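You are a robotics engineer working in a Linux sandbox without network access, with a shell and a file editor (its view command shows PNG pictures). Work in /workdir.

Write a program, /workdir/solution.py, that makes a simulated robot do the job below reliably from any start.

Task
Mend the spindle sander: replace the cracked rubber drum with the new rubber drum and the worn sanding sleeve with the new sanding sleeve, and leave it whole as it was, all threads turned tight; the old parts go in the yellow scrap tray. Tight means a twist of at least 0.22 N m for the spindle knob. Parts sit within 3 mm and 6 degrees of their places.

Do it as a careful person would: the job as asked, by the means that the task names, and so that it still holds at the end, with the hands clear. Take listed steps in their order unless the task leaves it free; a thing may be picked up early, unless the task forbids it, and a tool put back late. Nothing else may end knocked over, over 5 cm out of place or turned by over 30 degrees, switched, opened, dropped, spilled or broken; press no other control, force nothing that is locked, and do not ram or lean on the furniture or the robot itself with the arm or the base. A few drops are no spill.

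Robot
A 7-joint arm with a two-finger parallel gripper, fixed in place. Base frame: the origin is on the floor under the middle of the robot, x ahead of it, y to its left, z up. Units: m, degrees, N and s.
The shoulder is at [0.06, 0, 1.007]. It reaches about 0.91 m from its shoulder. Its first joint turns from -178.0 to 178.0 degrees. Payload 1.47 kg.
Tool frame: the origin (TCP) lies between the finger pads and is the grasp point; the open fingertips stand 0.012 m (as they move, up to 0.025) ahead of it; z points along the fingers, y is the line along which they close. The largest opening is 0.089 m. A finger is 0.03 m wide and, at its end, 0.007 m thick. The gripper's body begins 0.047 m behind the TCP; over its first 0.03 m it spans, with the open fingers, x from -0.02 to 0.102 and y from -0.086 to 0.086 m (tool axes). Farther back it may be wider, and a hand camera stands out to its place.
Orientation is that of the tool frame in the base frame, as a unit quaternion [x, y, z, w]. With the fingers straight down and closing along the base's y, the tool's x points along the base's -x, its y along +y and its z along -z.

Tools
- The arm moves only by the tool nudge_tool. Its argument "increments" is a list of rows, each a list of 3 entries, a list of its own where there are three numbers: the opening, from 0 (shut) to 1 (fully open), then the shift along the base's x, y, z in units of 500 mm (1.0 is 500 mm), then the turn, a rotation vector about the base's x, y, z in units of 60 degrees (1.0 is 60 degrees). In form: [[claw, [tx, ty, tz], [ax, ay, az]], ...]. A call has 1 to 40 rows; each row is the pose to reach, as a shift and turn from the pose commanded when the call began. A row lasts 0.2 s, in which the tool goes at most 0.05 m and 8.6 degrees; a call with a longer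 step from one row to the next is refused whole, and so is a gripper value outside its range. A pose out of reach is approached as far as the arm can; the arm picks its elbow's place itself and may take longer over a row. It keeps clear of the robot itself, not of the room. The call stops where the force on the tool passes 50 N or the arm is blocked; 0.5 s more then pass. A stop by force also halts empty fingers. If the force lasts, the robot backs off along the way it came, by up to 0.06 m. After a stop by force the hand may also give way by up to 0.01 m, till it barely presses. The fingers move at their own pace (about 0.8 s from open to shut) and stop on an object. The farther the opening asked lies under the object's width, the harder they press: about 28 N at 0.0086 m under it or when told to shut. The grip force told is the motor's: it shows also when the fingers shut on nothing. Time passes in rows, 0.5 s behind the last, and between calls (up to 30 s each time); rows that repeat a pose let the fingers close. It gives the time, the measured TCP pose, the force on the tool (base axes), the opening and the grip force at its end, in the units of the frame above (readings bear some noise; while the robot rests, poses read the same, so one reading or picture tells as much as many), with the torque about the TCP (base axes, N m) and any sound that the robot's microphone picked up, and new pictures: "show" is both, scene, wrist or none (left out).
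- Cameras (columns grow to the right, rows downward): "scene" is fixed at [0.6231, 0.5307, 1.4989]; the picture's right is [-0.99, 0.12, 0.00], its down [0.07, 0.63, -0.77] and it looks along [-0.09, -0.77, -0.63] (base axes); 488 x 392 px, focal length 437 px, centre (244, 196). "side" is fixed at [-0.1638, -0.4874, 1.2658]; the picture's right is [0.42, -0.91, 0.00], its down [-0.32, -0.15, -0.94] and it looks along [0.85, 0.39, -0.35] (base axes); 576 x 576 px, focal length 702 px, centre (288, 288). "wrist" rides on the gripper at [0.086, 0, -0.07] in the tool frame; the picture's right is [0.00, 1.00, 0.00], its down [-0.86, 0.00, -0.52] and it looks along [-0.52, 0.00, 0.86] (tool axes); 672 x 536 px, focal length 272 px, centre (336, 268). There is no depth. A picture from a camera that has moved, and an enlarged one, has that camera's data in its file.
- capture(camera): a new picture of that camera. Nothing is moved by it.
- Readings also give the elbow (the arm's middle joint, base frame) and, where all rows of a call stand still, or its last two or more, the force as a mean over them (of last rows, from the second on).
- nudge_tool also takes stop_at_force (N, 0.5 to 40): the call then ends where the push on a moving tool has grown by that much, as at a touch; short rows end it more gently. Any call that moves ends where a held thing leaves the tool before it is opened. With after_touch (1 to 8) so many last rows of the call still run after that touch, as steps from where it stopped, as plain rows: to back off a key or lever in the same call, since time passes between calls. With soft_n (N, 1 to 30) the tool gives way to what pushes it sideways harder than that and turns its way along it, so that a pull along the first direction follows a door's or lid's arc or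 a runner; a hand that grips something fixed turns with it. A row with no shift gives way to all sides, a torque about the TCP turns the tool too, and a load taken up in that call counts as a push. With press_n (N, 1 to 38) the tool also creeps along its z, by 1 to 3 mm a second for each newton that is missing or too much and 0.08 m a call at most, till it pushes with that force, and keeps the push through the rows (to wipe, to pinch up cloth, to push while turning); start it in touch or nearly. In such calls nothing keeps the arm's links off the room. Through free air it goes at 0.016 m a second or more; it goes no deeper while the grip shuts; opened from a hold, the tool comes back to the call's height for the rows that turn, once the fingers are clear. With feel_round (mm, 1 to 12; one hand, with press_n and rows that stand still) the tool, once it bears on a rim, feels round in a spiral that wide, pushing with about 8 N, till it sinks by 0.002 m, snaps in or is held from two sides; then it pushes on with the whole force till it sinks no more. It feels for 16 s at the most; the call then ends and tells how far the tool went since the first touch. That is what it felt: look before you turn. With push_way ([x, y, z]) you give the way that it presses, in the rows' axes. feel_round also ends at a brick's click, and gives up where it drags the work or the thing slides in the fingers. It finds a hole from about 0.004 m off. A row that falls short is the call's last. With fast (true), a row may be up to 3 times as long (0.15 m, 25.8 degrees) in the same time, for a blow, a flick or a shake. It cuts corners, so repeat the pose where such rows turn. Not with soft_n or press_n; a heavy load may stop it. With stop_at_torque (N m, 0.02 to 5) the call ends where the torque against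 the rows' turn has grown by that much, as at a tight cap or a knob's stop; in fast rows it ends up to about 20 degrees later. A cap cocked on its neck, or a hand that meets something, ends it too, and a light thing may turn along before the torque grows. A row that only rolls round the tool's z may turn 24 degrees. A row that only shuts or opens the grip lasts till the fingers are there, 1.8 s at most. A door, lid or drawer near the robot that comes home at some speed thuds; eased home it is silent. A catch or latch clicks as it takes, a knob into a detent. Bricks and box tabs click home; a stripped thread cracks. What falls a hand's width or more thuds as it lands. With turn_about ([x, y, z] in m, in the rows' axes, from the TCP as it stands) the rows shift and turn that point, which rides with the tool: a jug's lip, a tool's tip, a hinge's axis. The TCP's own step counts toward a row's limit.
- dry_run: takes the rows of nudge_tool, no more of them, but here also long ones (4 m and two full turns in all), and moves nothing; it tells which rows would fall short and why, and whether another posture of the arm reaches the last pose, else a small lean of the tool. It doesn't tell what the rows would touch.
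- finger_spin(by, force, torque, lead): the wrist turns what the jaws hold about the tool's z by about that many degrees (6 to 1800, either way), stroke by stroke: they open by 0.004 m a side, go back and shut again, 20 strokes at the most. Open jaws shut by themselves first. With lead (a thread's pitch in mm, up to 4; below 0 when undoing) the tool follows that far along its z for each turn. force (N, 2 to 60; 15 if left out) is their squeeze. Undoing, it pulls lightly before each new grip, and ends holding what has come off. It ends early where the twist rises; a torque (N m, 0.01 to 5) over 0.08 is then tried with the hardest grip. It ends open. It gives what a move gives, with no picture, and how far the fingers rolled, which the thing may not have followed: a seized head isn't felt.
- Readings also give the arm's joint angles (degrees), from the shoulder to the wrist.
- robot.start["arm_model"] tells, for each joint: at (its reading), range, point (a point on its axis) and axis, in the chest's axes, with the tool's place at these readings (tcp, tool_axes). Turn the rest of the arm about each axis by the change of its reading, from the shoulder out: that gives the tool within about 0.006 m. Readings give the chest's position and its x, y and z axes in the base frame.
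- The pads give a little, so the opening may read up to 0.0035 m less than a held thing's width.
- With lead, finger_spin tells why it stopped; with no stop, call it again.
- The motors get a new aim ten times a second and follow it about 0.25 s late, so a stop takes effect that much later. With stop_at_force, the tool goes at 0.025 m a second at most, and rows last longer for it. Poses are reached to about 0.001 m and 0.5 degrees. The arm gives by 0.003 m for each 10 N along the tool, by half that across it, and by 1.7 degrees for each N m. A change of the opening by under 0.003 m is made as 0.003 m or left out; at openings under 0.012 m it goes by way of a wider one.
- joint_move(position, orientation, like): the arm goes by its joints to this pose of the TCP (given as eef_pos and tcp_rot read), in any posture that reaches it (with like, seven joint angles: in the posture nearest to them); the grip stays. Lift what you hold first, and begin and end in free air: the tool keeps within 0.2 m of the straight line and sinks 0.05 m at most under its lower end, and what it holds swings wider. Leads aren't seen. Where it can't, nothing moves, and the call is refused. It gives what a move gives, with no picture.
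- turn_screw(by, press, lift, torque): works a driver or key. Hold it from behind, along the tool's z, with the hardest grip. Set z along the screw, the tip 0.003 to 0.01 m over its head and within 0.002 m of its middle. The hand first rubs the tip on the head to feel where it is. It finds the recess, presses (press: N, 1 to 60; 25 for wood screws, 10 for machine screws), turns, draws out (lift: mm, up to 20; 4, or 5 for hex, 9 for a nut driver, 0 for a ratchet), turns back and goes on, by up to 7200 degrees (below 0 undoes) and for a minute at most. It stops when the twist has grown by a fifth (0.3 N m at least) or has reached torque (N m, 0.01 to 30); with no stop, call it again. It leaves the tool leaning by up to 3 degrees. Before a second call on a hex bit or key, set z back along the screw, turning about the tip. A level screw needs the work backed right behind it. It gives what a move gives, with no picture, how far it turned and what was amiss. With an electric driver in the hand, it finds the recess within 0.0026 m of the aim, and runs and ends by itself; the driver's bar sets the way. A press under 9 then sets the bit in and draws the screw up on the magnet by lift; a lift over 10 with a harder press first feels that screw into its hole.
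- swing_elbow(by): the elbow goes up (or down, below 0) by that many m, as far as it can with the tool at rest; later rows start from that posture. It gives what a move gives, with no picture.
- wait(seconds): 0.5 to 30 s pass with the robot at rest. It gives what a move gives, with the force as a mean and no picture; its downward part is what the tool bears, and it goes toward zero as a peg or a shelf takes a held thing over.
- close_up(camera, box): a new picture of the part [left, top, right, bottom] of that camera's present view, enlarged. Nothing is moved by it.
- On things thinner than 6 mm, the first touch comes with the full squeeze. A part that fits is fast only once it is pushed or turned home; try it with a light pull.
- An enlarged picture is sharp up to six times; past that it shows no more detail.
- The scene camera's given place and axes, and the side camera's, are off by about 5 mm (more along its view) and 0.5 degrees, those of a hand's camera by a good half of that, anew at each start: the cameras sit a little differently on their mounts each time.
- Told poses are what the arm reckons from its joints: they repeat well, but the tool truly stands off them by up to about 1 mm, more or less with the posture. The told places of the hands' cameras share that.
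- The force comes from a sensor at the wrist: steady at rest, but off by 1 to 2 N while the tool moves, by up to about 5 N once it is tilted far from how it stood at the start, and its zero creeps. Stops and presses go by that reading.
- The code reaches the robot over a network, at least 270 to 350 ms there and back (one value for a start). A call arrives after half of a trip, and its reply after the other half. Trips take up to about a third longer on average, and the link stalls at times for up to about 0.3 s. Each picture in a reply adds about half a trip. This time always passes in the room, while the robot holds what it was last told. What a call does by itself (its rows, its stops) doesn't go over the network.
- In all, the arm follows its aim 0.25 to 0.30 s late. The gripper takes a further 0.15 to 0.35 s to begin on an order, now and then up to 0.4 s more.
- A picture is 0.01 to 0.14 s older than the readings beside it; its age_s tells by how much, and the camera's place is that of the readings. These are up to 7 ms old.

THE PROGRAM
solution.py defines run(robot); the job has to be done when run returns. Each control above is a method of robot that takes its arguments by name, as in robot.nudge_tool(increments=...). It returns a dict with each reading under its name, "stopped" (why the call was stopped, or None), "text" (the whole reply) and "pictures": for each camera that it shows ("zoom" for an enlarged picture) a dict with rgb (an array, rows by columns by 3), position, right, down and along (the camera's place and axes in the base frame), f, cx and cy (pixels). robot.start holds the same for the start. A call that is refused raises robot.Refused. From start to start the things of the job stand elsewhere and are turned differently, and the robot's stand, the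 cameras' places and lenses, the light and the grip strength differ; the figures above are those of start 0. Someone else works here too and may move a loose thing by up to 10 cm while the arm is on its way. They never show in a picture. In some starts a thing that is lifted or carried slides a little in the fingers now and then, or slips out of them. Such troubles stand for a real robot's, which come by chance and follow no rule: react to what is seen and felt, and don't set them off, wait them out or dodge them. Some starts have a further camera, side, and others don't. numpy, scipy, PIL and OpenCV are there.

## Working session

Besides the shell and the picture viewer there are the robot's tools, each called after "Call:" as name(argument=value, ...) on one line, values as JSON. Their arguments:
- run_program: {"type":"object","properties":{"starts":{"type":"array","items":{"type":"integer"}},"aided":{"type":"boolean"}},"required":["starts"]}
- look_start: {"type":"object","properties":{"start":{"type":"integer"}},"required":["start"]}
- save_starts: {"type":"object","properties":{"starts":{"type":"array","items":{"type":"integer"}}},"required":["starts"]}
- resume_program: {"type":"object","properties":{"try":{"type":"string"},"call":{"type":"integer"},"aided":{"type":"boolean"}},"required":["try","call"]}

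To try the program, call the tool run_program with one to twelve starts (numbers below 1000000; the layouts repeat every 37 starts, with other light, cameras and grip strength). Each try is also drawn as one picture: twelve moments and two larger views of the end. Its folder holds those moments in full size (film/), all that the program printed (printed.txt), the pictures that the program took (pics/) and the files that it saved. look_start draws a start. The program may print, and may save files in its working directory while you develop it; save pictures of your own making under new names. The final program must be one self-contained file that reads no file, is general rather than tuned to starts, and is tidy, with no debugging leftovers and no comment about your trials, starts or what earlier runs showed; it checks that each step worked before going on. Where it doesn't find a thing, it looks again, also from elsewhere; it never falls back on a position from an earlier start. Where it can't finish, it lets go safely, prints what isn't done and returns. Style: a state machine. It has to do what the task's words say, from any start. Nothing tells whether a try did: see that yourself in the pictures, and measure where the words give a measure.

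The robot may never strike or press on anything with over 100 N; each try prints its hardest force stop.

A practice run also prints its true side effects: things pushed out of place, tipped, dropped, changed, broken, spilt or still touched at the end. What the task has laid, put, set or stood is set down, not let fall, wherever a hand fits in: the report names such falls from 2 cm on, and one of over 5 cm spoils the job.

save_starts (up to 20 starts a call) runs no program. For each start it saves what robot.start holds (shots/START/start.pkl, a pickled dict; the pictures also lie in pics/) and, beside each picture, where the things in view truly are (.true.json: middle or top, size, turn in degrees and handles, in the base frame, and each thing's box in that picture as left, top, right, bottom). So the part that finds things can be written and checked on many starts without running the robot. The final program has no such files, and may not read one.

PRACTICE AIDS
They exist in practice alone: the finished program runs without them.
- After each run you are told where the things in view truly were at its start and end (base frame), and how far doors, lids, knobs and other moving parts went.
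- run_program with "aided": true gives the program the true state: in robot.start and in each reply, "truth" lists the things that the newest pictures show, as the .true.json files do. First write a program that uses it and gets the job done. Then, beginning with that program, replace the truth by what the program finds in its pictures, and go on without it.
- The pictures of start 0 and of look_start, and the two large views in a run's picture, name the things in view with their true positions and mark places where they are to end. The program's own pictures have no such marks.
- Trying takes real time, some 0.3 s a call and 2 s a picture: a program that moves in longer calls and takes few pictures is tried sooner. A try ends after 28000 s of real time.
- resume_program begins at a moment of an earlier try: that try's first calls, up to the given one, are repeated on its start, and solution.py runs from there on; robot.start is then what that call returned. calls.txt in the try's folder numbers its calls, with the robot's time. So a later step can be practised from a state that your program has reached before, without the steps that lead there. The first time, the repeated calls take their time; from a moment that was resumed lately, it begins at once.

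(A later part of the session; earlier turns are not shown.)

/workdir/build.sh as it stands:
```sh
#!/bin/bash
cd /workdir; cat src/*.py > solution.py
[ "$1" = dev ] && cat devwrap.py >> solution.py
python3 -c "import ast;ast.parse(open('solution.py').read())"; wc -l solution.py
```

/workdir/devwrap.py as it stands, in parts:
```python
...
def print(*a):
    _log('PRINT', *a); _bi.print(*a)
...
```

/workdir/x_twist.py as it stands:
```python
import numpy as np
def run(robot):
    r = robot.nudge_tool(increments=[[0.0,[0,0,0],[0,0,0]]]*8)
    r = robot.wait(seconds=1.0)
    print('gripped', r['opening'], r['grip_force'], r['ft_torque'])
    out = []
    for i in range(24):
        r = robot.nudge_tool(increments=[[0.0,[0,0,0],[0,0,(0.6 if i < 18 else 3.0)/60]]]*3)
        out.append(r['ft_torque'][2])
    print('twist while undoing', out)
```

View /workdir/v/end035.png

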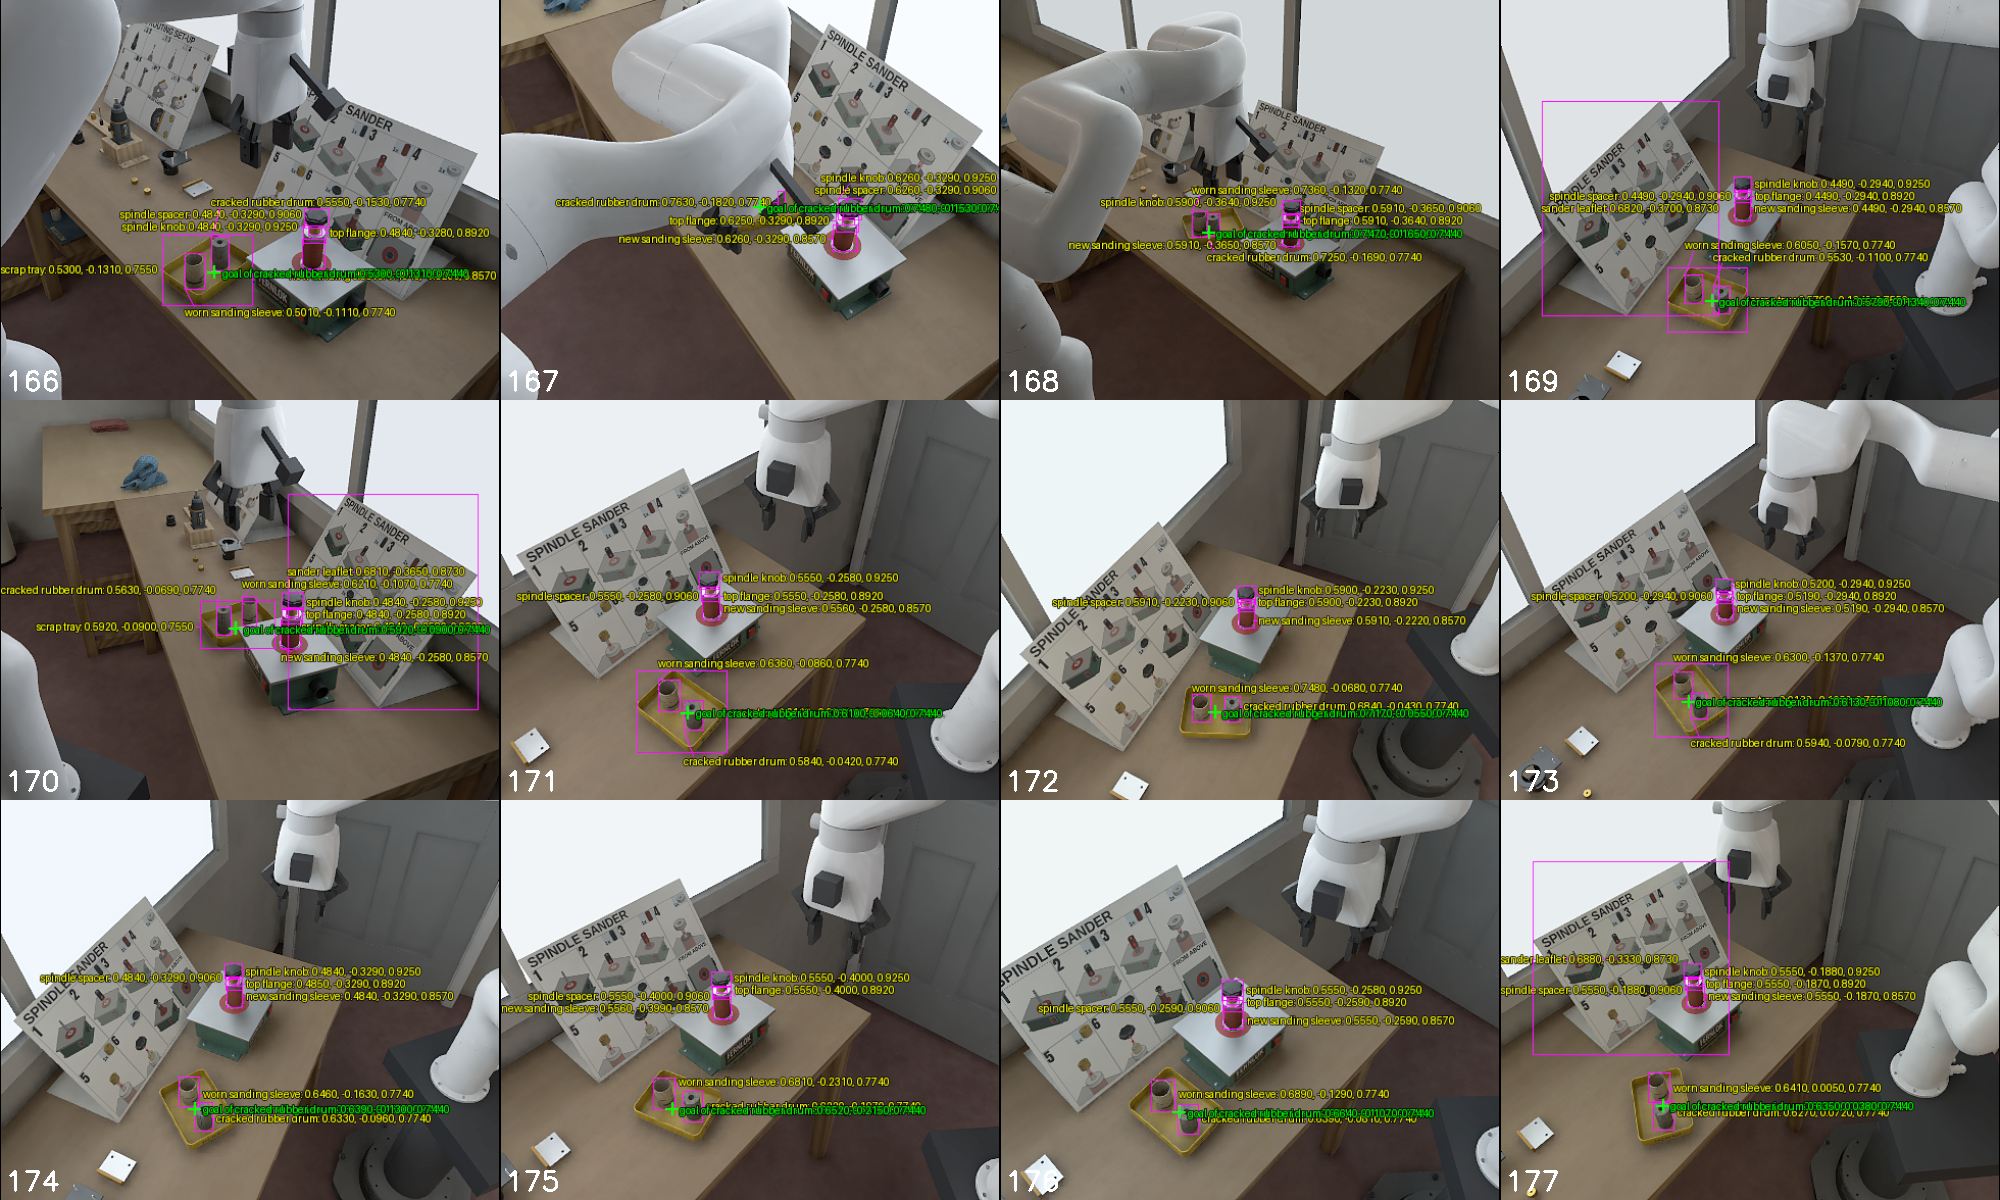

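View /workdir/v/end036.png

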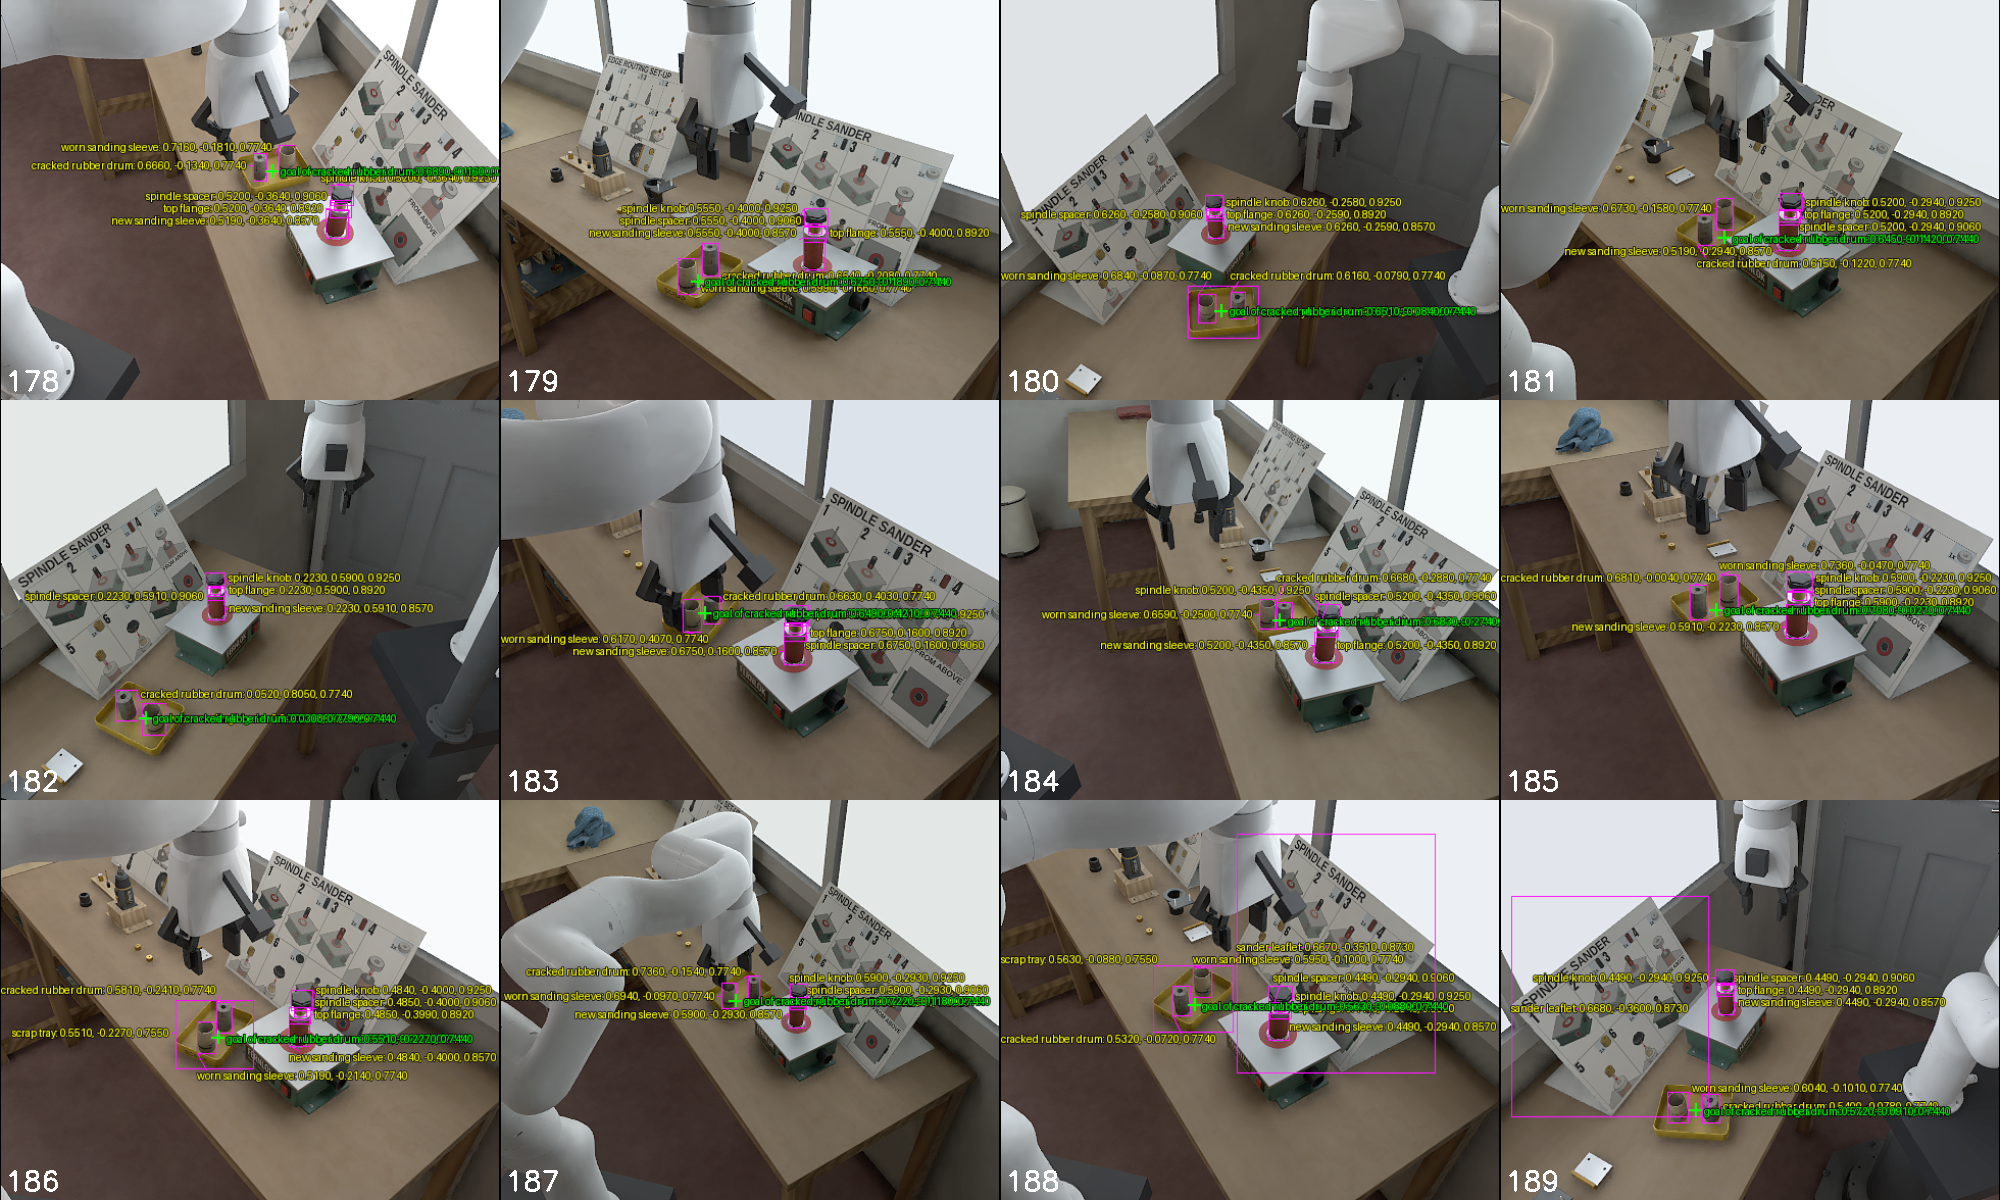

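View /workdir/runs/036_start182/film.png

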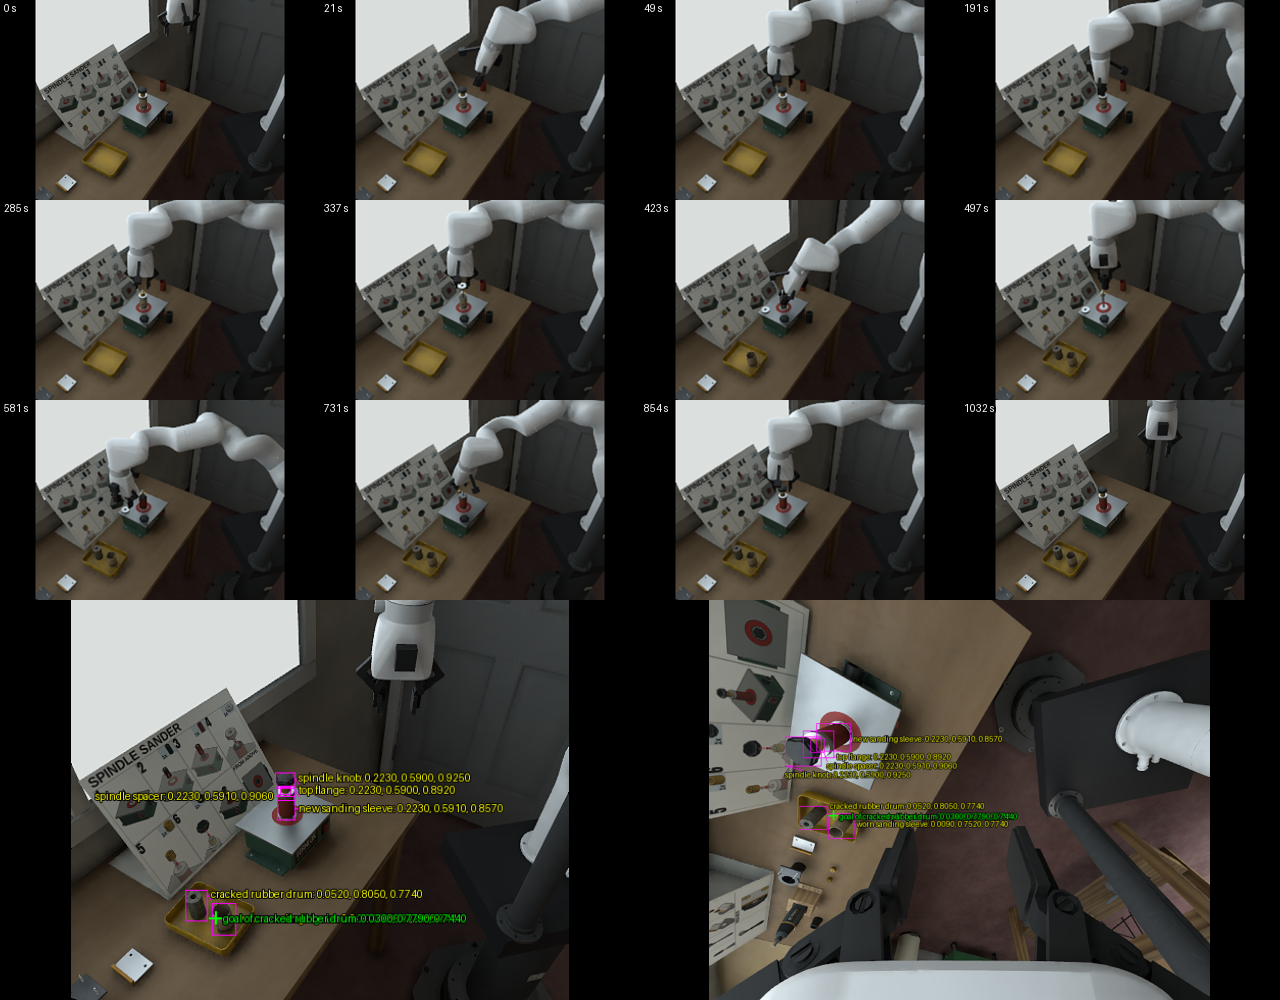

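```bash
cd /workdir && for d in 036_start182 036_start188 036_start178 035_start169; do echo $d $(grep finger_spin runs/$d/calls.txt | tr '\n' '|'); done; cp x_twist.py solution.py
```

```text
036_start182 30 124.3 s finger_spin|31 191.0 s finger_spin|32 255.4 s finger_spin|360 915.0 s finger_spin|361 980.6 s finger_spin|362 1020.6 s finger_spin|
036_start188 30 123.6 s finger_spin|31 188.0 s finger_spin|32 250.0 s finger_spin|297 753.9 s finger_spin|298 819.5 s finger_spin|299 867.6 s finger_spin|
036_start178 28 120.5 s finger_spin|29 184.9 s finger_spin|30 247.4 s finger_spin|259 719.1 s finger_spin|260 783.7 s finger_spin|261 822.3 s finger_spin|
035_start169 33 127.1 s finger_spin|34 190.2 s finger_spin|35 254.6 s finger_spin|265 782.0 s finger_spin|266 846.2 s finger_spin|267 884.2 s finger_spin|
```

Call:
resume_program(try="runs/036_start182", call=362)

```text
start 182: the program ran to its end; ended at 1062 s after 26 calls; force stops 0; side effects: ss knob is still touched; picture: runs/037_start182/film.png
truly, at the start (base frame, m): new rubber drum middle [0.188, 0.476, 0.77], turned 112.0 degrees; new sanding sleeve middle [0.428, 0.453, 0.77], turned -32.0 degrees; top flange middle [0.223, 0.59, 0.892], turned -45.0 degrees; spindle spacer middle [0.223, 0.59, 0.906], turned -45.0 degrees; spindle knob middle [0.223, 0.59, 0.925], turned -45.0 degrees; worn sanding sleeve middle [0.223, 0.59, 0.857], turned -45.0 degrees; yellow scrap tray top [0.03, 0.779, 0.744], turned -39.0 degrees
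truly, at the end (base frame, m): new rubber drum middle [0.223, 0.591, 0.857], turned 53.0 degrees; new sanding sleeve middle [0.223, 0.591, 0.857], turned -7.0 degrees; top flange middle [0.223, 0.59, 0.892], turned -44.0 degrees; spindle spacer middle [0.223, 0.591, 0.906], turned -69.0 degrees; spindle knob middle [0.223, 0.59, 0.925], turned 5.0 degrees; cracked rubber drum middle [0.052, 0.805, 0.774], turned -59.0 degrees; worn sanding sleeve middle [0.009, 0.752, 0.774], turned -71.0 degrees; yellow scrap tray top [0.03, 0.779, 0.744], turned -39.0 degrees; sander leaflet middle [0.319, 0.792, 0.873], turned -43.0 degrees; scrap tray middle [0.03, 0.779, 0.755], turned -39.0 degrees
gripped 0.0367 28.0 [0.34, -0.11, -0.06]
twist while undoing [-0.22, -0.19, -0.06, -0.09, -0.15, -0.22, -0.15, -0.39, -0.25, -0.19, -0.2, -0.38, -0.33, -0.12, -0.22, -0.11, -0.17, -0.11, -0.16, -0.19, -0.24, -0.15, 0.05, -0.06]
```

Call:
resume_program(try="runs/036_start188", call=299)

```text
start 188: the program ran to its end; ended at 909 s after 26 calls; force stops 0; side effects: ss knob is still touched; picture: runs/038_start188/film.png
truly, at the start (base frame, m): new rubber drum middle [0.249, -0.331, 0.77], turned -37.0 degrees; new sanding sleeve middle [0.378, -0.465, 0.77], turned 43.0 degrees; top flange middle [0.449, -0.294, 0.892], turned -135.0 degrees; spindle spacer middle [0.449, -0.294, 0.906], turned -135.0 degrees; spindle knob middle [0.449, -0.294, 0.925], turned -135.0 degrees; worn sanding sleeve middle [0.449, -0.294, 0.857], turned -135.0 degrees; yellow scrap tray top [0.563, -0.088, 0.744], turned -114.0 degrees; scrap tray middle [0.563, -0.088, 0.755], turned -114.0 degrees
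truly, at the end (base frame, m): new rubber drum middle [0.449, -0.294, 0.857], turned -12.0 degrees; new sanding sleeve middle [0.449, -0.294, 0.857], turned 62.0 degrees; top flange middle [0.449, -0.294, 0.892], turned -135.0 degrees; spindle spacer middle [0.449, -0.294, 0.906], turned -73.0 degrees; spindle knob middle [0.449, -0.294, 0.925], turned -147.0 degrees; cracked rubber drum middle [0.532, -0.072, 0.774], turned -108.0 degrees; worn sanding sleeve middle [0.595, -0.1, 0.774], turned -109.0 degrees; yellow scrap tray top [0.563, -0.088, 0.744], turned -114.0 degrees; sander leaflet middle [0.667, -0.351, 0.873], turned -137.0 degrees; scrap tray middle [0.563, -0.088, 0.755], turned -114.0 degrees
gripped 0.0368 27.5 [-0.02, -0.09, -0.22]
twist while undoing [-0.36, -0.04, -0.29, -0.39, -0.51, -0.33, 0.0, -0.11, -0.32, -0.42, -0.44, -0.26, -0.24, -0.05, -0.11, -0.06, -0.16, -0.11, -0.21, -0.16, -0.1, -0.13, -0.07, -0.07]
```

Call:
resume_program(try="runs/035_start169", call=267)

```text
start 169: the program ran to its end; ended at 927 s after 26 calls; force stops 0; side effects: ss knob is still touched; picture: runs/039_start169/film.png
truly, at the start (base frame, m): new rubber drum middle [0.345, -0.476, 0.77], turned -72.0 degrees; new sanding sleeve middle [0.424, -0.506, 0.77], turned 133.0 degrees; top flange middle [0.449, -0.294, 0.892], turned -135.0 degrees; spindle spacer middle [0.449, -0.294, 0.906], turned -135.0 degrees; spindle knob middle [0.449, -0.294, 0.925], turned -135.0 degrees; worn sanding sleeve middle [0.449, -0.294, 0.857], turned -135.0 degrees; yellow scrap tray top [0.579, -0.134, 0.744], turned -133.0 degrees
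truly, at the end (base frame, m): new rubber drum middle [0.449, -0.294, 0.857], turned -65.0 degrees; new sanding sleeve middle [0.449, -0.294, 0.857], turned 151.0 degrees; top flange middle [0.449, -0.294, 0.892], turned -135.0 degrees; spindle spacer middle [0.449, -0.294, 0.906], turned -135.0 degrees; spindle knob middle [0.449, -0.294, 0.925], turned 67.0 degrees; cracked rubber drum middle [0.553, -0.11, 0.774], turned -100.0 degrees; worn sanding sleeve middle [0.605, -0.157, 0.774], turned -114.0 degrees; yellow scrap tray top [0.579, -0.134, 0.744], turned -133.0 degrees; sander leaflet middle [0.682, -0.37, 0.873], turned -134.0 degrees; scrap tray middle [0.579, -0.134, 0.755], turned -133.0 degrees
gripped 0.0366 28.0 [-0.04, -0.13, 0.09]
twist while undoing [-0.16, -0.15, -0.17, -0.23, -0.1, -0.27, -0.23, -0.32, -0.29, -0.31, -0.35, -0.41, -0.46, -0.31, -0.21, -0.34, -0.4, -0.36, -0.4, -0.39, -0.21, -0.09, -0.2, -0.17]
```

```bash
cd /workdir && ./build.sh && cmp solution.py runs/036_start189/solution.py && echo restored
```

```text
1825 solution.py
restored
```

```bash
cd /workdir && grep -il "twist\|torque" runs/00*/printed.txt runs/01*/printed.txt 2>/dev/null | head; ls old; cat > x_twist2.py <<'E'
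import numpy as np
from scipy.spatial.transform import Rotation as Rot
def run(robot):
    def yaw():
        r = robot.capture(camera='wrist')
        k = [t for t in r.get('truth') or [] if t['name']=='spindle knob']
        return (k[0].get('yaw'), k[0]['centre'][2]) if k else None
    def head(r): return np.degrees(np.arctan2(*Rot.from_quat(r['tcp_rot']).as_matrix()[[1,0],0]))
    def read(n=5):
        rs = [robot.wait(seconds=0.5) for _ in range(n)]
        t = [r['ft_torque'][2] for r in rs]
        return f"T {np.mean(t):.2f}+-{np.std(t):.2f} h{head(rs[-1]):.1f} F{rs[-1]['contact_force']}"
    print('open', read(), yaw())
    robot.nudge_tool(increments=[[0.0,[0,0,0],[0,0,0]]]*8)
    print('shut', read(), yaw())
    for step in [2.0]*4+[5.0]*9+[-5.0]*10+[-3.0]*6:
        r = robot.nudge_tool(increments=[[0.0,[0,0,0],[0,0,step/60*s]] for s in (0.25,0.5,0.75,1,1)])
        print(step, r['ft_torque'][2], read(), yaw())
        if abs(r['ft_torque'][2])>0.65: break
E
cp x_twist2.py solution.py
```

```text
runs/003_start0/printed.txt
runs/005_start0/printed.txt
runs/010_start0/printed.txt
runs/012_start0/printed.txt
runs/013_start0/printed.txt
final_032.py
src1
src_016
src_021
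src_022
src_023
src_024
src_027
src_031
```

Call:
resume_program(try="runs/036_start182", call=362, aided=true)

```text
start 182: the program ran to its end; ended at 1299 s after 216 calls; force stops 0; side effects: ss knob is still touched; picture: runs/040_start182/film.png
truly, at the start (base frame, m): new rubber drum middle [0.188, 0.476, 0.77], turned 112.0 degrees; new sanding sleeve middle [0.428, 0.453, 0.77], turned -32.0 degrees; top flange middle [0.223, 0.59, 0.892], turned -45.0 degrees; spindle spacer middle [0.223, 0.59, 0.906], turned -45.0 degrees; spindle knob middle [0.223, 0.59, 0.925], turned -45.0 degrees; worn sanding sleeve middle [0.223, 0.59, 0.857], turned -45.0 degrees; yellow scrap tray top [0.03, 0.779, 0.744], turned -39.0 degrees
truly, at the end (base frame, m): new sanding sleeve middle [0.223, 0.591, 0.857], turned -7.0 degrees; top flange middle [0.223, 0.59, 0.892], turned -44.0 degrees; spindle spacer middle [0.223, 0.591, 0.906], turned -69.0 degrees; spindle knob middle [0.223, 0.59, 0.925], turned -25.0 degrees; cracked rubber drum middle [0.052, 0.805, 0.774], turned -59.0 degrees; worn sanding sleeve middle [0.009, 0.752, 0.774], turned -71.0 degrees; yellow scrap tray top [0.03, 0.779, 0.744], turned -39.0 degrees; sander leaflet middle [0.319, 0.792, 0.873], turned -43.0 degrees; scrap tray middle [0.03, 0.779, 0.755], turned -39.0 degrees
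open T 0.01+-0.00 h-5.2 F[-0.3, 0.8, 0.1] (-21.0, 0.925)
shut T -0.04+-0.07 h-5.2 F[-0.6, 0.5, 0.3] (-21.0, 0.925)
2.0 -0.29 T -0.14+-0.08 h-3.4 F[-0.7, 1.2, 0.3] (-20.0, 0.925)
2.0 -0.44 T -0.09+-0.11 h-1.3 F[0.3, 4.3, 0.4] (-18.0, 0.925)
2.0 -0.15 T -0.16+-0.10 h0.5 F[-0.2, 3.2, 0.4] (-16.0, 0.925)
2.0 -0.26 T -0.02+-0.05 h2.6 F[-0.1, 4.4, 0.2] (-14.0, 0.925)
5.0 -0.13 T -0.08+-0.10 h7.7 F[-0.3, -3.3, 0.1] (-9.0, 0.925)
5.0 -0.07 T -0.02+-0.07 h12.7 F[0.3, 0.6, 0.4] (-4.0, 0.925)
5.0 0.0 T -0.03+-0.05 h17.8 F[-0.1, -1.1, 0.4] (2.0, 0.925)
5.0 -0.03 T -0.03+-0.01 h22.8 F[-0.2, 1.1, 0.2] (6.0, 0.925)
5.0 -0.07 T -0.02+-0.00 h27.8 F[-0.5, 0.2, 0.3] (11.0, 0.925)
5.0 -0.02 T -0.02+-0.01 h32.8 F[-0.2, -0.3, 0.2] (16.0, 0.925)
5.0 -0.05 T -0.01+-0.01 h37.8 F[-0.5, 0.0, -2.6] (21.0, 0.925)
5.0 -0.05 T -0.03+-0.00 h42.9 F[-0.1, 0.0, -2.5] (26.0, 0.925)
5.0 -0.02 T -0.01+-0.01 h48.0 F[-0.2, 0.0, 0.3] (32.0, 0.925)
-5.0 0.06 T 0.04+-0.01 h42.9 F[-0.2, 0.5, 0.1] (27.0, 0.925)
-5.0 0.1 T 0.04+-0.01 h37.9 F[0.0, 0.9, 0.1] (22.0, 0.925)
-5.0 0.11 T 0.05+-0.01 h32.9 F[-0.1, 0.9, 0.0] (17.0, 0.925)
-5.0 0.1 T 0.05+-0.01 h28.0 F[-0.1, -0.1, -2.5] (12.0, 0.925)
-5.0 0.12 T 0.05+-0.02 h23.1 F[-0.2, 0.6, -2.7] (7.0, 0.925)
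-5.0 0.16 T 0.06+-0.04 h18.2 F[-0.4, 2.7, -3.5] (2.0, 0.925)
-5.0 0.21 T 0.03+-0.05 h12.9 F[0.5, 2.7, -0.5] (-3.0, 0.925)
-5.0 0.33 T 0.08+-0.06 h8.1 F[0.4, 4.1, -0.9] (-7.0, 0.925)
-5.0 0.28 T 0.08+-0.08 h3.0 F[-0.4, -3.8, 0.1] (-12.0, 0.925)
-5.0 0.46 T 0.16+-0.13 h-1.8 F[-0.3, -1.3, 0.1] (-16.0, 0.925)
-3.0 0.47 T 0.12+-0.05 h-5.0 F[-0.2, 0.1, -1.0] (-18.0, 0.925)
-3.0 0.4 T 0.21+-0.10 h-7.9 F[-0.6, -3.0, 0.3] (-20.0, 0.925)
-3.0 0.53 T 0.24+-0.03 h-10.8 F[1.0, 4.3, -2.5] (-23.0, 0.925)
-3.0 0.53 T 0.25+-0.05 h-13.7 F[-0.7, 0.2, -0.1] (-24.0, 0.925)
-3.0 0.51 T 0.19+-0.04 h-16.8 F[0.6, 0.3, 0.1] (-24.0, 0.925)
-3.0 0.46 T 0.13+-0.03 h-19.8 F[-0.4, 3.0, -1.9] (-25.0, 0.925)
```

```bash
cd /workdir && ./build.sh && cmp solution.py runs/036_start189/solution.py && echo restored
```

```text
1825 solution.py
restored
```

```bash
cd /workdir && for d in 003 005 010 012 013; do echo "== $d"; grep -i "twist\|torque" runs/${d}_start0/printed.txt | cut -c1-330 | tail -8; done; echo; grep -n -i "torque\|twist" runs/013_start0/solution.py | tail -12 | cut -c1-220
```

```text
== 003
ft_torque: [0.02, 0.0, 0.0]
== 005
ft_torque: [0.05, 0.02, 0.0]
ft_torque: [0.02, 0.03, -0.02]
ft_torque: [0.01, -0.04, -0.01]
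== 010
ft_torque: [0.02, -0.04, -0.02]
dict_keys(['stopped', 'text', 'time_s', 'eef_pos', 'tcp_rot', 'contact_force', 'mean force', 'ft_torque', 'opening', 'grip_force', 'joint angles', 'elbow', "joints allow a turn about the tool's z of", 'chest position', 'chest axes', 'truth', 'pictures'])
== 012
 t 716.5 [0.5897, -0.2225, 0.9433] [-0.175, 0.985, -0.003, 0.005] F [-0.5, 0.1, 0.6] T [0.02, -0.04, -0.02] op 0.0549 0.0 STOP the twist at the wrist rose to the torque asked for
   >> ['fingers rolled: 10.0', 'strokes: 2', 'stopped: the twist at the wrist rose to the torque asked for']
== 013
 t 757.8 [0.59, -0.2224, 0.9428] [-0.218, 0.976, 0.0, 0.005] F [-0.5, 0.2, 0.5] T [-0.01, -0.05, -0.03] op 0.0549 0.0 STOP the twist at the wrist rose to the torque asked for
   >> ['fingers rolled: 1.0', 'strokes: 2', 'stopped: the twist at the wrist rose to the torque asked for']
 t 790.8 [0.5905, -0.2223, 0.9425] [-0.144, 0.99, 0.002, 0.004] F [-0.5, 0.3, 0.2] T [-0.02, -0.05, -0.02] op 0.0549 0.1 STOP the twist at the wrist rose to the torque asked for
   >> ['fingers rolled: 10.0', 'strokes: 2', 'stopped: the twist at the wrist rose to the torque asked for']
 t 823.9 [0.5904, -0.2223, 0.9428] [-0.035, 0.999, 0.0, 0.005] F [-0.5, 0.3, 0.5] T [-0.01, -0.04, -0.02] op 0.0549 0.1 STOP the twist at the wrist rose to the torque asked for
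   >> ['fingers rolled: 9.0', 'strokes: 2', 'stopped: the twist at the wrist rose to the torque asked for']

14:        print(tag,'t',r.get('time_s'),r.get('eef_pos'),r.get('tcp_rot'),'F',r.get('contact_force'),'T',r.get('ft_torque'),'op',r.get('opening'),r.get('grip_force'),'STOP',str(r.get('stopped'))[:60])
51:    skip=('time_s','eef_pos','tcp_rot','contact_force','ft_torque','opening','grip_force','joint angles','elbow','chest','mean force')
73:    def twist(sign,n,st=0.7):
78:            out.append((round(float(yaw_of(a.R)),1),r['ft_torque'][2]))
83:    twist(-1,14,1.0)
85:        r=robot.finger_spin(by=360,force=20,torque=tq,lead=1.25); a.note(r); extra(r)
87:        twist(-1,10,1.0)
```

```bash
cd /workdir && sed -n 68,95p runs/013_start0/solution.py | cut -c1-220; tail -32 runs/013_start0/printed.txt | cut -c1-330
```

```text
        rows.append([a.claw,list(d*k/n/0.5),list(w/60)])
    return a.note(a.r.nudge_tool(increments=rows,**kw),'go')
def run(robot):
    a=A(robot)
    a.note(robot.wait(seconds=0.5))
    def twist(sign,n,st=0.7):
        a.grip(0.0)
        out=[]
        for i in range(n):
            r=robot.nudge_tool(increments=[[0,[0,0,0],[0,0,-sign*st/60]]]*3); a.last=r
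            out.append((round(float(yaw_of(a.R)),1),r['ft_torque'][2]))
            if 'sound' in r['text']: extra(r)
        print(out)
        pt(a.zoom(f'z5',[296,270,396,390],'side'),'knob')
        a.grip(0.055)
    twist(-1,14,1.0)
    for tq in (0.3,0.45,0.7,1.0):
        r=robot.finger_spin(by=360,force=20,torque=tq,lead=1.25); a.note(r); extra(r)
        pt(a.zoom(f'z5',[296,270,396,390],'side'),'knob')
        twist(-1,10,1.0)
grip t 720.0 [0.59, -0.2224, 0.9434] [-0.174, 0.985, -0.004, 0.005] F [-2.5, 0.8, 2.5] T [0.26, -0.04, -0.03] op 0.0367 28.4 STOP None
[(-159.4, -0.2), (-158.2, -0.22), (-157.3, -0.23), (-156.1, -0.24), (-155.3, -0.15), (-154.0, -0.16), (-153.2, -0.22), (-152.1, -0.19), (-151.2, -0.18), (-150.0, -0.21), (-149.3, -0.2), (-147.9, -0.19), (-147.1, -0.13), (-146.0, -0.1)]
     spindle knob [0.59, -0.223, 0.925] [0.038, 0.038, 0.022] -163.0 0 [0.914, 0.936]
grip t 744.7 [0.5901, -0.2226, 0.9434] [-0.293, 0.956, -0.001, 0.005] F [-0.5, 0.1, 0.5] T [0.02, -0.06, -0.02] op 0.0549 0.0 STOP None
 t 757.8 [0.59, -0.2224, 0.9428] [-0.218, 0.976, 0.0, 0.005] F [-0.5, 0.2, 0.5] T [-0.01, -0.05, -0.03] op 0.0549 0.0 STOP the twist at the wrist rose to the torque asked for
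   >> ['fingers rolled: 1.0', 'strokes: 2', 'stopped: the twist at the wrist rose to the torque asked for']
     spindle knob [0.59, -0.223, 0.925] [0.038, 0.038, 0.022] -173.0 0 [0.914, 0.936]
grip t 760.4 [0.59, -0.2225, 0.9429] [-0.217, 0.976, 0.001, 0.005] F [1.0, 0.4, 0.4] T [-0.41, -0.23, -0.08] op 0.0367 28.1 STOP None
[(-154.1, -0.2), (-153.2, -0.19), (-152.2, -0.18), (-151.0, -0.2), (-150.0, -0.18), (-149.3, -0.16), (-148.0, -0.11), (-147.0, -0.16), (-146.1, -0.16), (-144.8, -0.07)]
     spindle knob [0.59, -0.223, 0.925] [0.038, 0.038, 0.022] -162.0 0 [0.914, 0.936]
grip t 777.4 [0.5901, -0.2226, 0.9426] [-0.302, 0.953, 0.003, 0.004] F [-0.4, 0.1, 0.3] T [0.01, -0.03, -0.02] op 0.0549 0.1 STOP None
 t 790.8 [0.5905, -0.2223, 0.9425] [-0.144, 0.99, 0.002, 0.004] F [-0.5, 0.3, 0.2] T [-0.02, -0.05, -0.02] op 0.0549 0.1 STOP the twist at the wrist rose to the torque asked for
   >> ['fingers rolled: 10.0', 'strokes: 2', 'stopped: the twist at the wrist rose to the torque asked for']
     spindle knob [0.59, -0.223, 0.925] [0.038, 0.038, 0.022] -180.0 0 [0.914, 0.936]
grip t 793.5 [0.5905, -0.2223, 0.9425] [-0.143, 0.99, 0.001, 0.004] F [-1.6, -0.3, 1.7] T [0.5, 0.11, -0.11] op 0.0367 28.1 STOP None
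[(-163.0, -0.17), (-161.9, -0.33), (-161.1, -0.19), (-159.8, -0.19), (-159.0, -0.32), (-157.9, -0.25), (-157.2, -0.26), (-155.8, -0.13), (-154.9, -0.21), (-153.9, -0.16)]
     spindle knob [0.59, -0.223, 0.925] [0.038, 0.038, 0.022] -171.0 0 [0.914, 0.936]
grip t 810.6 [0.5904, -0.2223, 0.943] [-0.227, 0.974, 0.002, 0.003] F [-0.7, 0.3, 0.4] T [-0.02, -0.07, -0.02] op 0.0549 0.1 STOP None
 t 823.9 [0.5904, -0.2223, 0.9428] [-0.035, 0.999, 0.0, 0.005] F [-0.5, 0.3, 0.5] T [-0.01, -0.04, -0.02] op 0.0549 0.1 STOP the twist at the wrist rose to the torque asked for
   >> ['fingers rolled: 9.0', 'strokes: 2', 'stopped: the twist at the wrist rose to the torque asked for']
     spindle knob [0.59, -0.223, 0.925] [0.038, 0.038, 0.022] 169.0 0 [0.914, 0.936]
grip t 826.1 [0.5903, -0.2223, 0.9428] [-0.035, 0.999, 0.0, 0.005] F [-0.3, -0.6, 0.8] T [0.35, 0.12, -0.19] op 0.0364 27.5 STOP None
[(-175.4, -0.36), (-174.7, -0.45), (-173.6, -0.47), (-172.5, -0.41), (-171.6, -0.48), (-170.5, -0.53), (-169.4, -0.33), (-168.5, -0.29), (-167.8, -0.41), (-166.7, -0.42)]
     spindle knob [0.59, -0.223, 0.925] [0.038, 0.038, 0.022] 174.0 0 [0.914, 0.936]
grip t 843.1 [0.5904, -0.2224, 0.9424] [-0.122, 0.993, 0.001, 0.005] F [-0.6, 0.6, 0.4] T [-0.05, -0.06, -0.02] op 0.0549 0.1 STOP None
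 t 876.1 [0.5881, -0.2247, 0.9422] [-0.125, 0.992, 0.002, 0.009] F [-0.6, 0.3, 0.3] T [-0.02, -0.06, -0.01] op 0.0556 0.1 STOP None
   >> ['fingers rolled: 360.0', 'strokes: 3']
     spindle knob [0.59, -0.223, 0.925] [0.038, 0.038, 0.022] 164.0 0 [0.914, 0.936]
grip t 878.8 [0.5877, -0.2232, 0.9424] [-0.125, 0.992, 0.004, 0.008] F [-1.8, 3.0, 1.2] T [0.34, 0.0, -0.03] op 0.0381 27.9 STOP None
[(-165.1, -0.34), (-164.2, -0.21), (-163.3, -0.24), (-162.1, -0.21), (-161.2, -0.24), (-160.2, -0.1), (-159.3, -0.16), (-158.2, -0.12), (-156.9, -0.22), (-155.9, -0.13)]
     spindle knob [0.59, -0.223, 0.925] [0.038, 0.038, 0.022] 165.0 0 [0.914, 0.936]
grip t 895.9 [0.5876, -0.2244, 0.9419] [-0.211, 0.978, 0.001, 0.008] F [-0.5, 0.3, 0.4] T [-0.02, -0.05, -0.02] op 0.0553 0.0 STOP None
```

```bash
cd /workdir && cat > x_twist3.py <<'E'
import numpy as np
from scipy.spatial.transform import Rotation as Rot
def curve(robot, steps):
    def yaw():
        r = robot.capture(camera='wrist')
        k = [t for t in r.get('truth') or [] if t['name']=='spindle knob']
        return k[0].get('yaw') if k else None
    out=[('open',yaw())]
    robot.nudge_tool(increments=[[0.0,[0,0,0],[0,0,0]]]*8)
    out.append(('shut',yaw()))
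    for step in steps:
        r = robot.nudge_tool(increments=[[0.0,[0,0,0],[0,0,step/60]]])
        out.append((r['ft_torque'][2], yaw()))
    print(out)
def run(robot):
    curve(robot, [3.0]*14+[-3.0]*16)
E
cp x_twist3.py solution.py
```

```text
(no output)
```

Call:
resume_program(try="runs/036_start182", call=29, aided=true)

```text
start 182: the program ran to its end; ended at 109 s after 63 calls; force stops 0; side effects: ss knob is still touched; picture: runs/041_start182/film.png
truly, at the start (base frame, m): new rubber drum middle [0.188, 0.476, 0.77], turned 112.0 degrees; new sanding sleeve middle [0.428, 0.453, 0.77], turned -32.0 degrees; top flange middle [0.223, 0.59, 0.892], turned -45.0 degrees; spindle spacer middle [0.223, 0.59, 0.906], turned -45.0 degrees; spindle knob middle [0.223, 0.59, 0.925], turned -45.0 degrees; worn sanding sleeve middle [0.223, 0.59, 0.857], turned -45.0 degrees; yellow scrap tray top [0.03, 0.779, 0.744], turned -39.0 degrees
truly, at the end (base frame, m): new rubber drum middle [0.188, 0.476, 0.77], turned 112.0 degrees; new sanding sleeve middle [0.428, 0.453, 0.77], turned -32.0 degrees; top flange middle [0.223, 0.59, 0.892], turned -45.0 degrees; spindle spacer middle [0.223, 0.59, 0.906], turned -45.0 degrees; spindle knob middle [0.223, 0.59, 0.925], turned -51.0 degrees; worn sanding sleeve middle [0.223, 0.59, 0.857], turned -45.0 degrees; yellow scrap tray top [0.03, 0.779, 0.744], turned -39.0 degrees; sander leaflet middle [0.319, 0.792, 0.873], turned -43.0 degrees; scrap tray middle [0.03, 0.779, 0.755], turned -39.0 degrees
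[('open', -45.0), ('shut', -45.0), (-0.08, -42.0), (-0.07, -39.0), (-0.06, -36.0), (-0.05, -33.0), (-0.05, -30.0), (-0.05, -27.0), (-0.05, -24.0), (-0.04, -21.0), (-0.04, -18.0), (-0.01, -15.0), (-0.03, -12.0), (-0.04, -9.0), (-0.04, -6.0), (-0.02, -3.0), (0.03, -6.0), (0.03, -9.0), (0.04, -12.0), (0.03, -15.0), (0.03, -18.0), (0.04, -21.0), (0.05, -24.0), (0.05, -27.0), (0.06, -30.0), (0.06, -33.0), (0.07, -36.0), (0.08, -39.0), (0.1, -42.0), (0.12, -45.0), (0.11, -48.0), (0.13, -51.0)]
```

Call:
resume_program(try="runs/036_start182", call=362, aided=true)

```text
start 182: the program ran to its end; ended at 1074 s after 63 calls; force stops 0; side effects: ss knob is still touched; picture: runs/042_start182/film.png
truly, at the start (base frame, m): new rubber drum middle [0.188, 0.476, 0.77], turned 112.0 degrees; new sanding sleeve middle [0.428, 0.453, 0.77], turned -32.0 degrees; top flange middle [0.223, 0.59, 0.892], turned -45.0 degrees; spindle spacer middle [0.223, 0.59, 0.906], turned -45.0 degrees; spindle knob middle [0.223, 0.59, 0.925], turned -45.0 degrees; worn sanding sleeve middle [0.223, 0.59, 0.857], turned -45.0 degrees; yellow scrap tray top [0.03, 0.779, 0.744], turned -39.0 degrees
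truly, at the end (base frame, m): new sanding sleeve middle [0.223, 0.591, 0.857], turned -7.0 degrees; top flange middle [0.223, 0.59, 0.892], turned -44.0 degrees; spindle spacer middle [0.223, 0.591, 0.906], turned -69.0 degrees; spindle knob middle [0.223, 0.59, 0.925], turned -23.0 degrees; cracked rubber drum middle [0.052, 0.805, 0.774], turned -59.0 degrees; worn sanding sleeve middle [0.009, 0.752, 0.774], turned -71.0 degrees; yellow scrap tray top [0.03, 0.779, 0.744], turned -39.0 degrees; sander leaflet middle [0.319, 0.792, 0.873], turned -43.0 degrees; scrap tray middle [0.03, 0.779, 0.755], turned -39.0 degrees
[('open', -21.0), ('shut', -21.0), (-0.38, -19.0), (-0.31, -16.0), (-0.35, -13.0), (-0.26, -10.0), (-0.24, -7.0), (-0.16, -4.0), (-0.09, -1.0), (-0.18, 2.0), (-0.07, 5.0), (-0.03, 8.0), (-0.04, 11.0), (-0.04, 14.0), (-0.07, 17.0), (-0.03, 20.0), (0.1, 18.0), (0.1, 15.0), (0.11, 11.0), (0.14, 9.0), (0.17, 5.0), (0.17, 3.0), (0.15, 0.0), (0.15, -3.0), (0.26, -6.0), (0.24, -8.0), (0.34, -11.0), (0.38, -14.0), (0.56, -16.0), (0.58, -18.0), (0.57, -21.0), (0.65, -23.0)]
```

Call:
resume_program(try="runs/036_start188", call=299, aided=true)

```text
start 188: the program ran to its end; ended at 921 s after 63 calls; force stops 0; side effects: ss knob is still touched; picture: runs/043_start188/film.png
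truly, at the start (base frame, m): new rubber drum middle [0.249, -0.331, 0.77], turned -37.0 degrees; new sanding sleeve middle [0.378, -0.465, 0.77], turned 43.0 degrees; top flange middle [0.449, -0.294, 0.892], turned -135.0 degrees; spindle spacer middle [0.449, -0.294, 0.906], turned -135.0 degrees; spindle knob middle [0.449, -0.294, 0.925], turned -135.0 degrees; worn sanding sleeve middle [0.449, -0.294, 0.857], turned -135.0 degrees; yellow scrap tray top [0.563, -0.088, 0.744], turned -114.0 degrees; scrap tray middle [0.563, -0.088, 0.755], turned -114.0 degrees
truly, at the end (base frame, m): new sanding sleeve middle [0.449, -0.294, 0.857], turned 62.0 degrees; top flange middle [0.449, -0.294, 0.892], turned -135.0 degrees; spindle spacer middle [0.449, -0.294, 0.906], turned -73.0 degrees; spindle knob middle [0.449, -0.294, 0.925], turned -176.0 degrees; cracked rubber drum middle [0.532, -0.072, 0.774], turned -108.0 degrees; worn sanding sleeve middle [0.595, -0.1, 0.774], turned -109.0 degrees; yellow scrap tray top [0.563, -0.088, 0.744], turned -114.0 degrees; sander leaflet middle [0.667, -0.351, 0.873], turned -137.0 degrees; scrap tray middle [0.563, -0.088, 0.755], turned -114.0 degrees
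[('open', -174.0), ('shut', -174.0), (-0.52, -171.0), (-0.19, -169.0), (-0.32, -166.0), (-0.23, -163.0), (-0.12, -160.0), (-0.28, -157.0), (-0.23, -154.0), (-0.06, -151.0), (-0.12, -148.0), (-0.1, -145.0), (-0.08, -142.0), (-0.11, -138.0), (-0.08, -136.0), (-0.06, -133.0), (0.1, -135.0), (0.09, -138.0), (0.13, -142.0), (0.13, -144.0), (0.1, -147.0), (0.18, -150.0), (0.16, -153.0), (0.19, -156.0), (0.17, -159.0), (0.21, -162.0), (0.46, -164.0), (0.51, -167.0), (0.54, -169.0), (0.56, -172.0), (0.63, -174.0), (0.67, -176.0)]
```

```bash
cd /workdir && ./build.sh && cmp solution.py runs/036_start189/solution.py && echo restored
```

```text
1825 solution.py
restored
```

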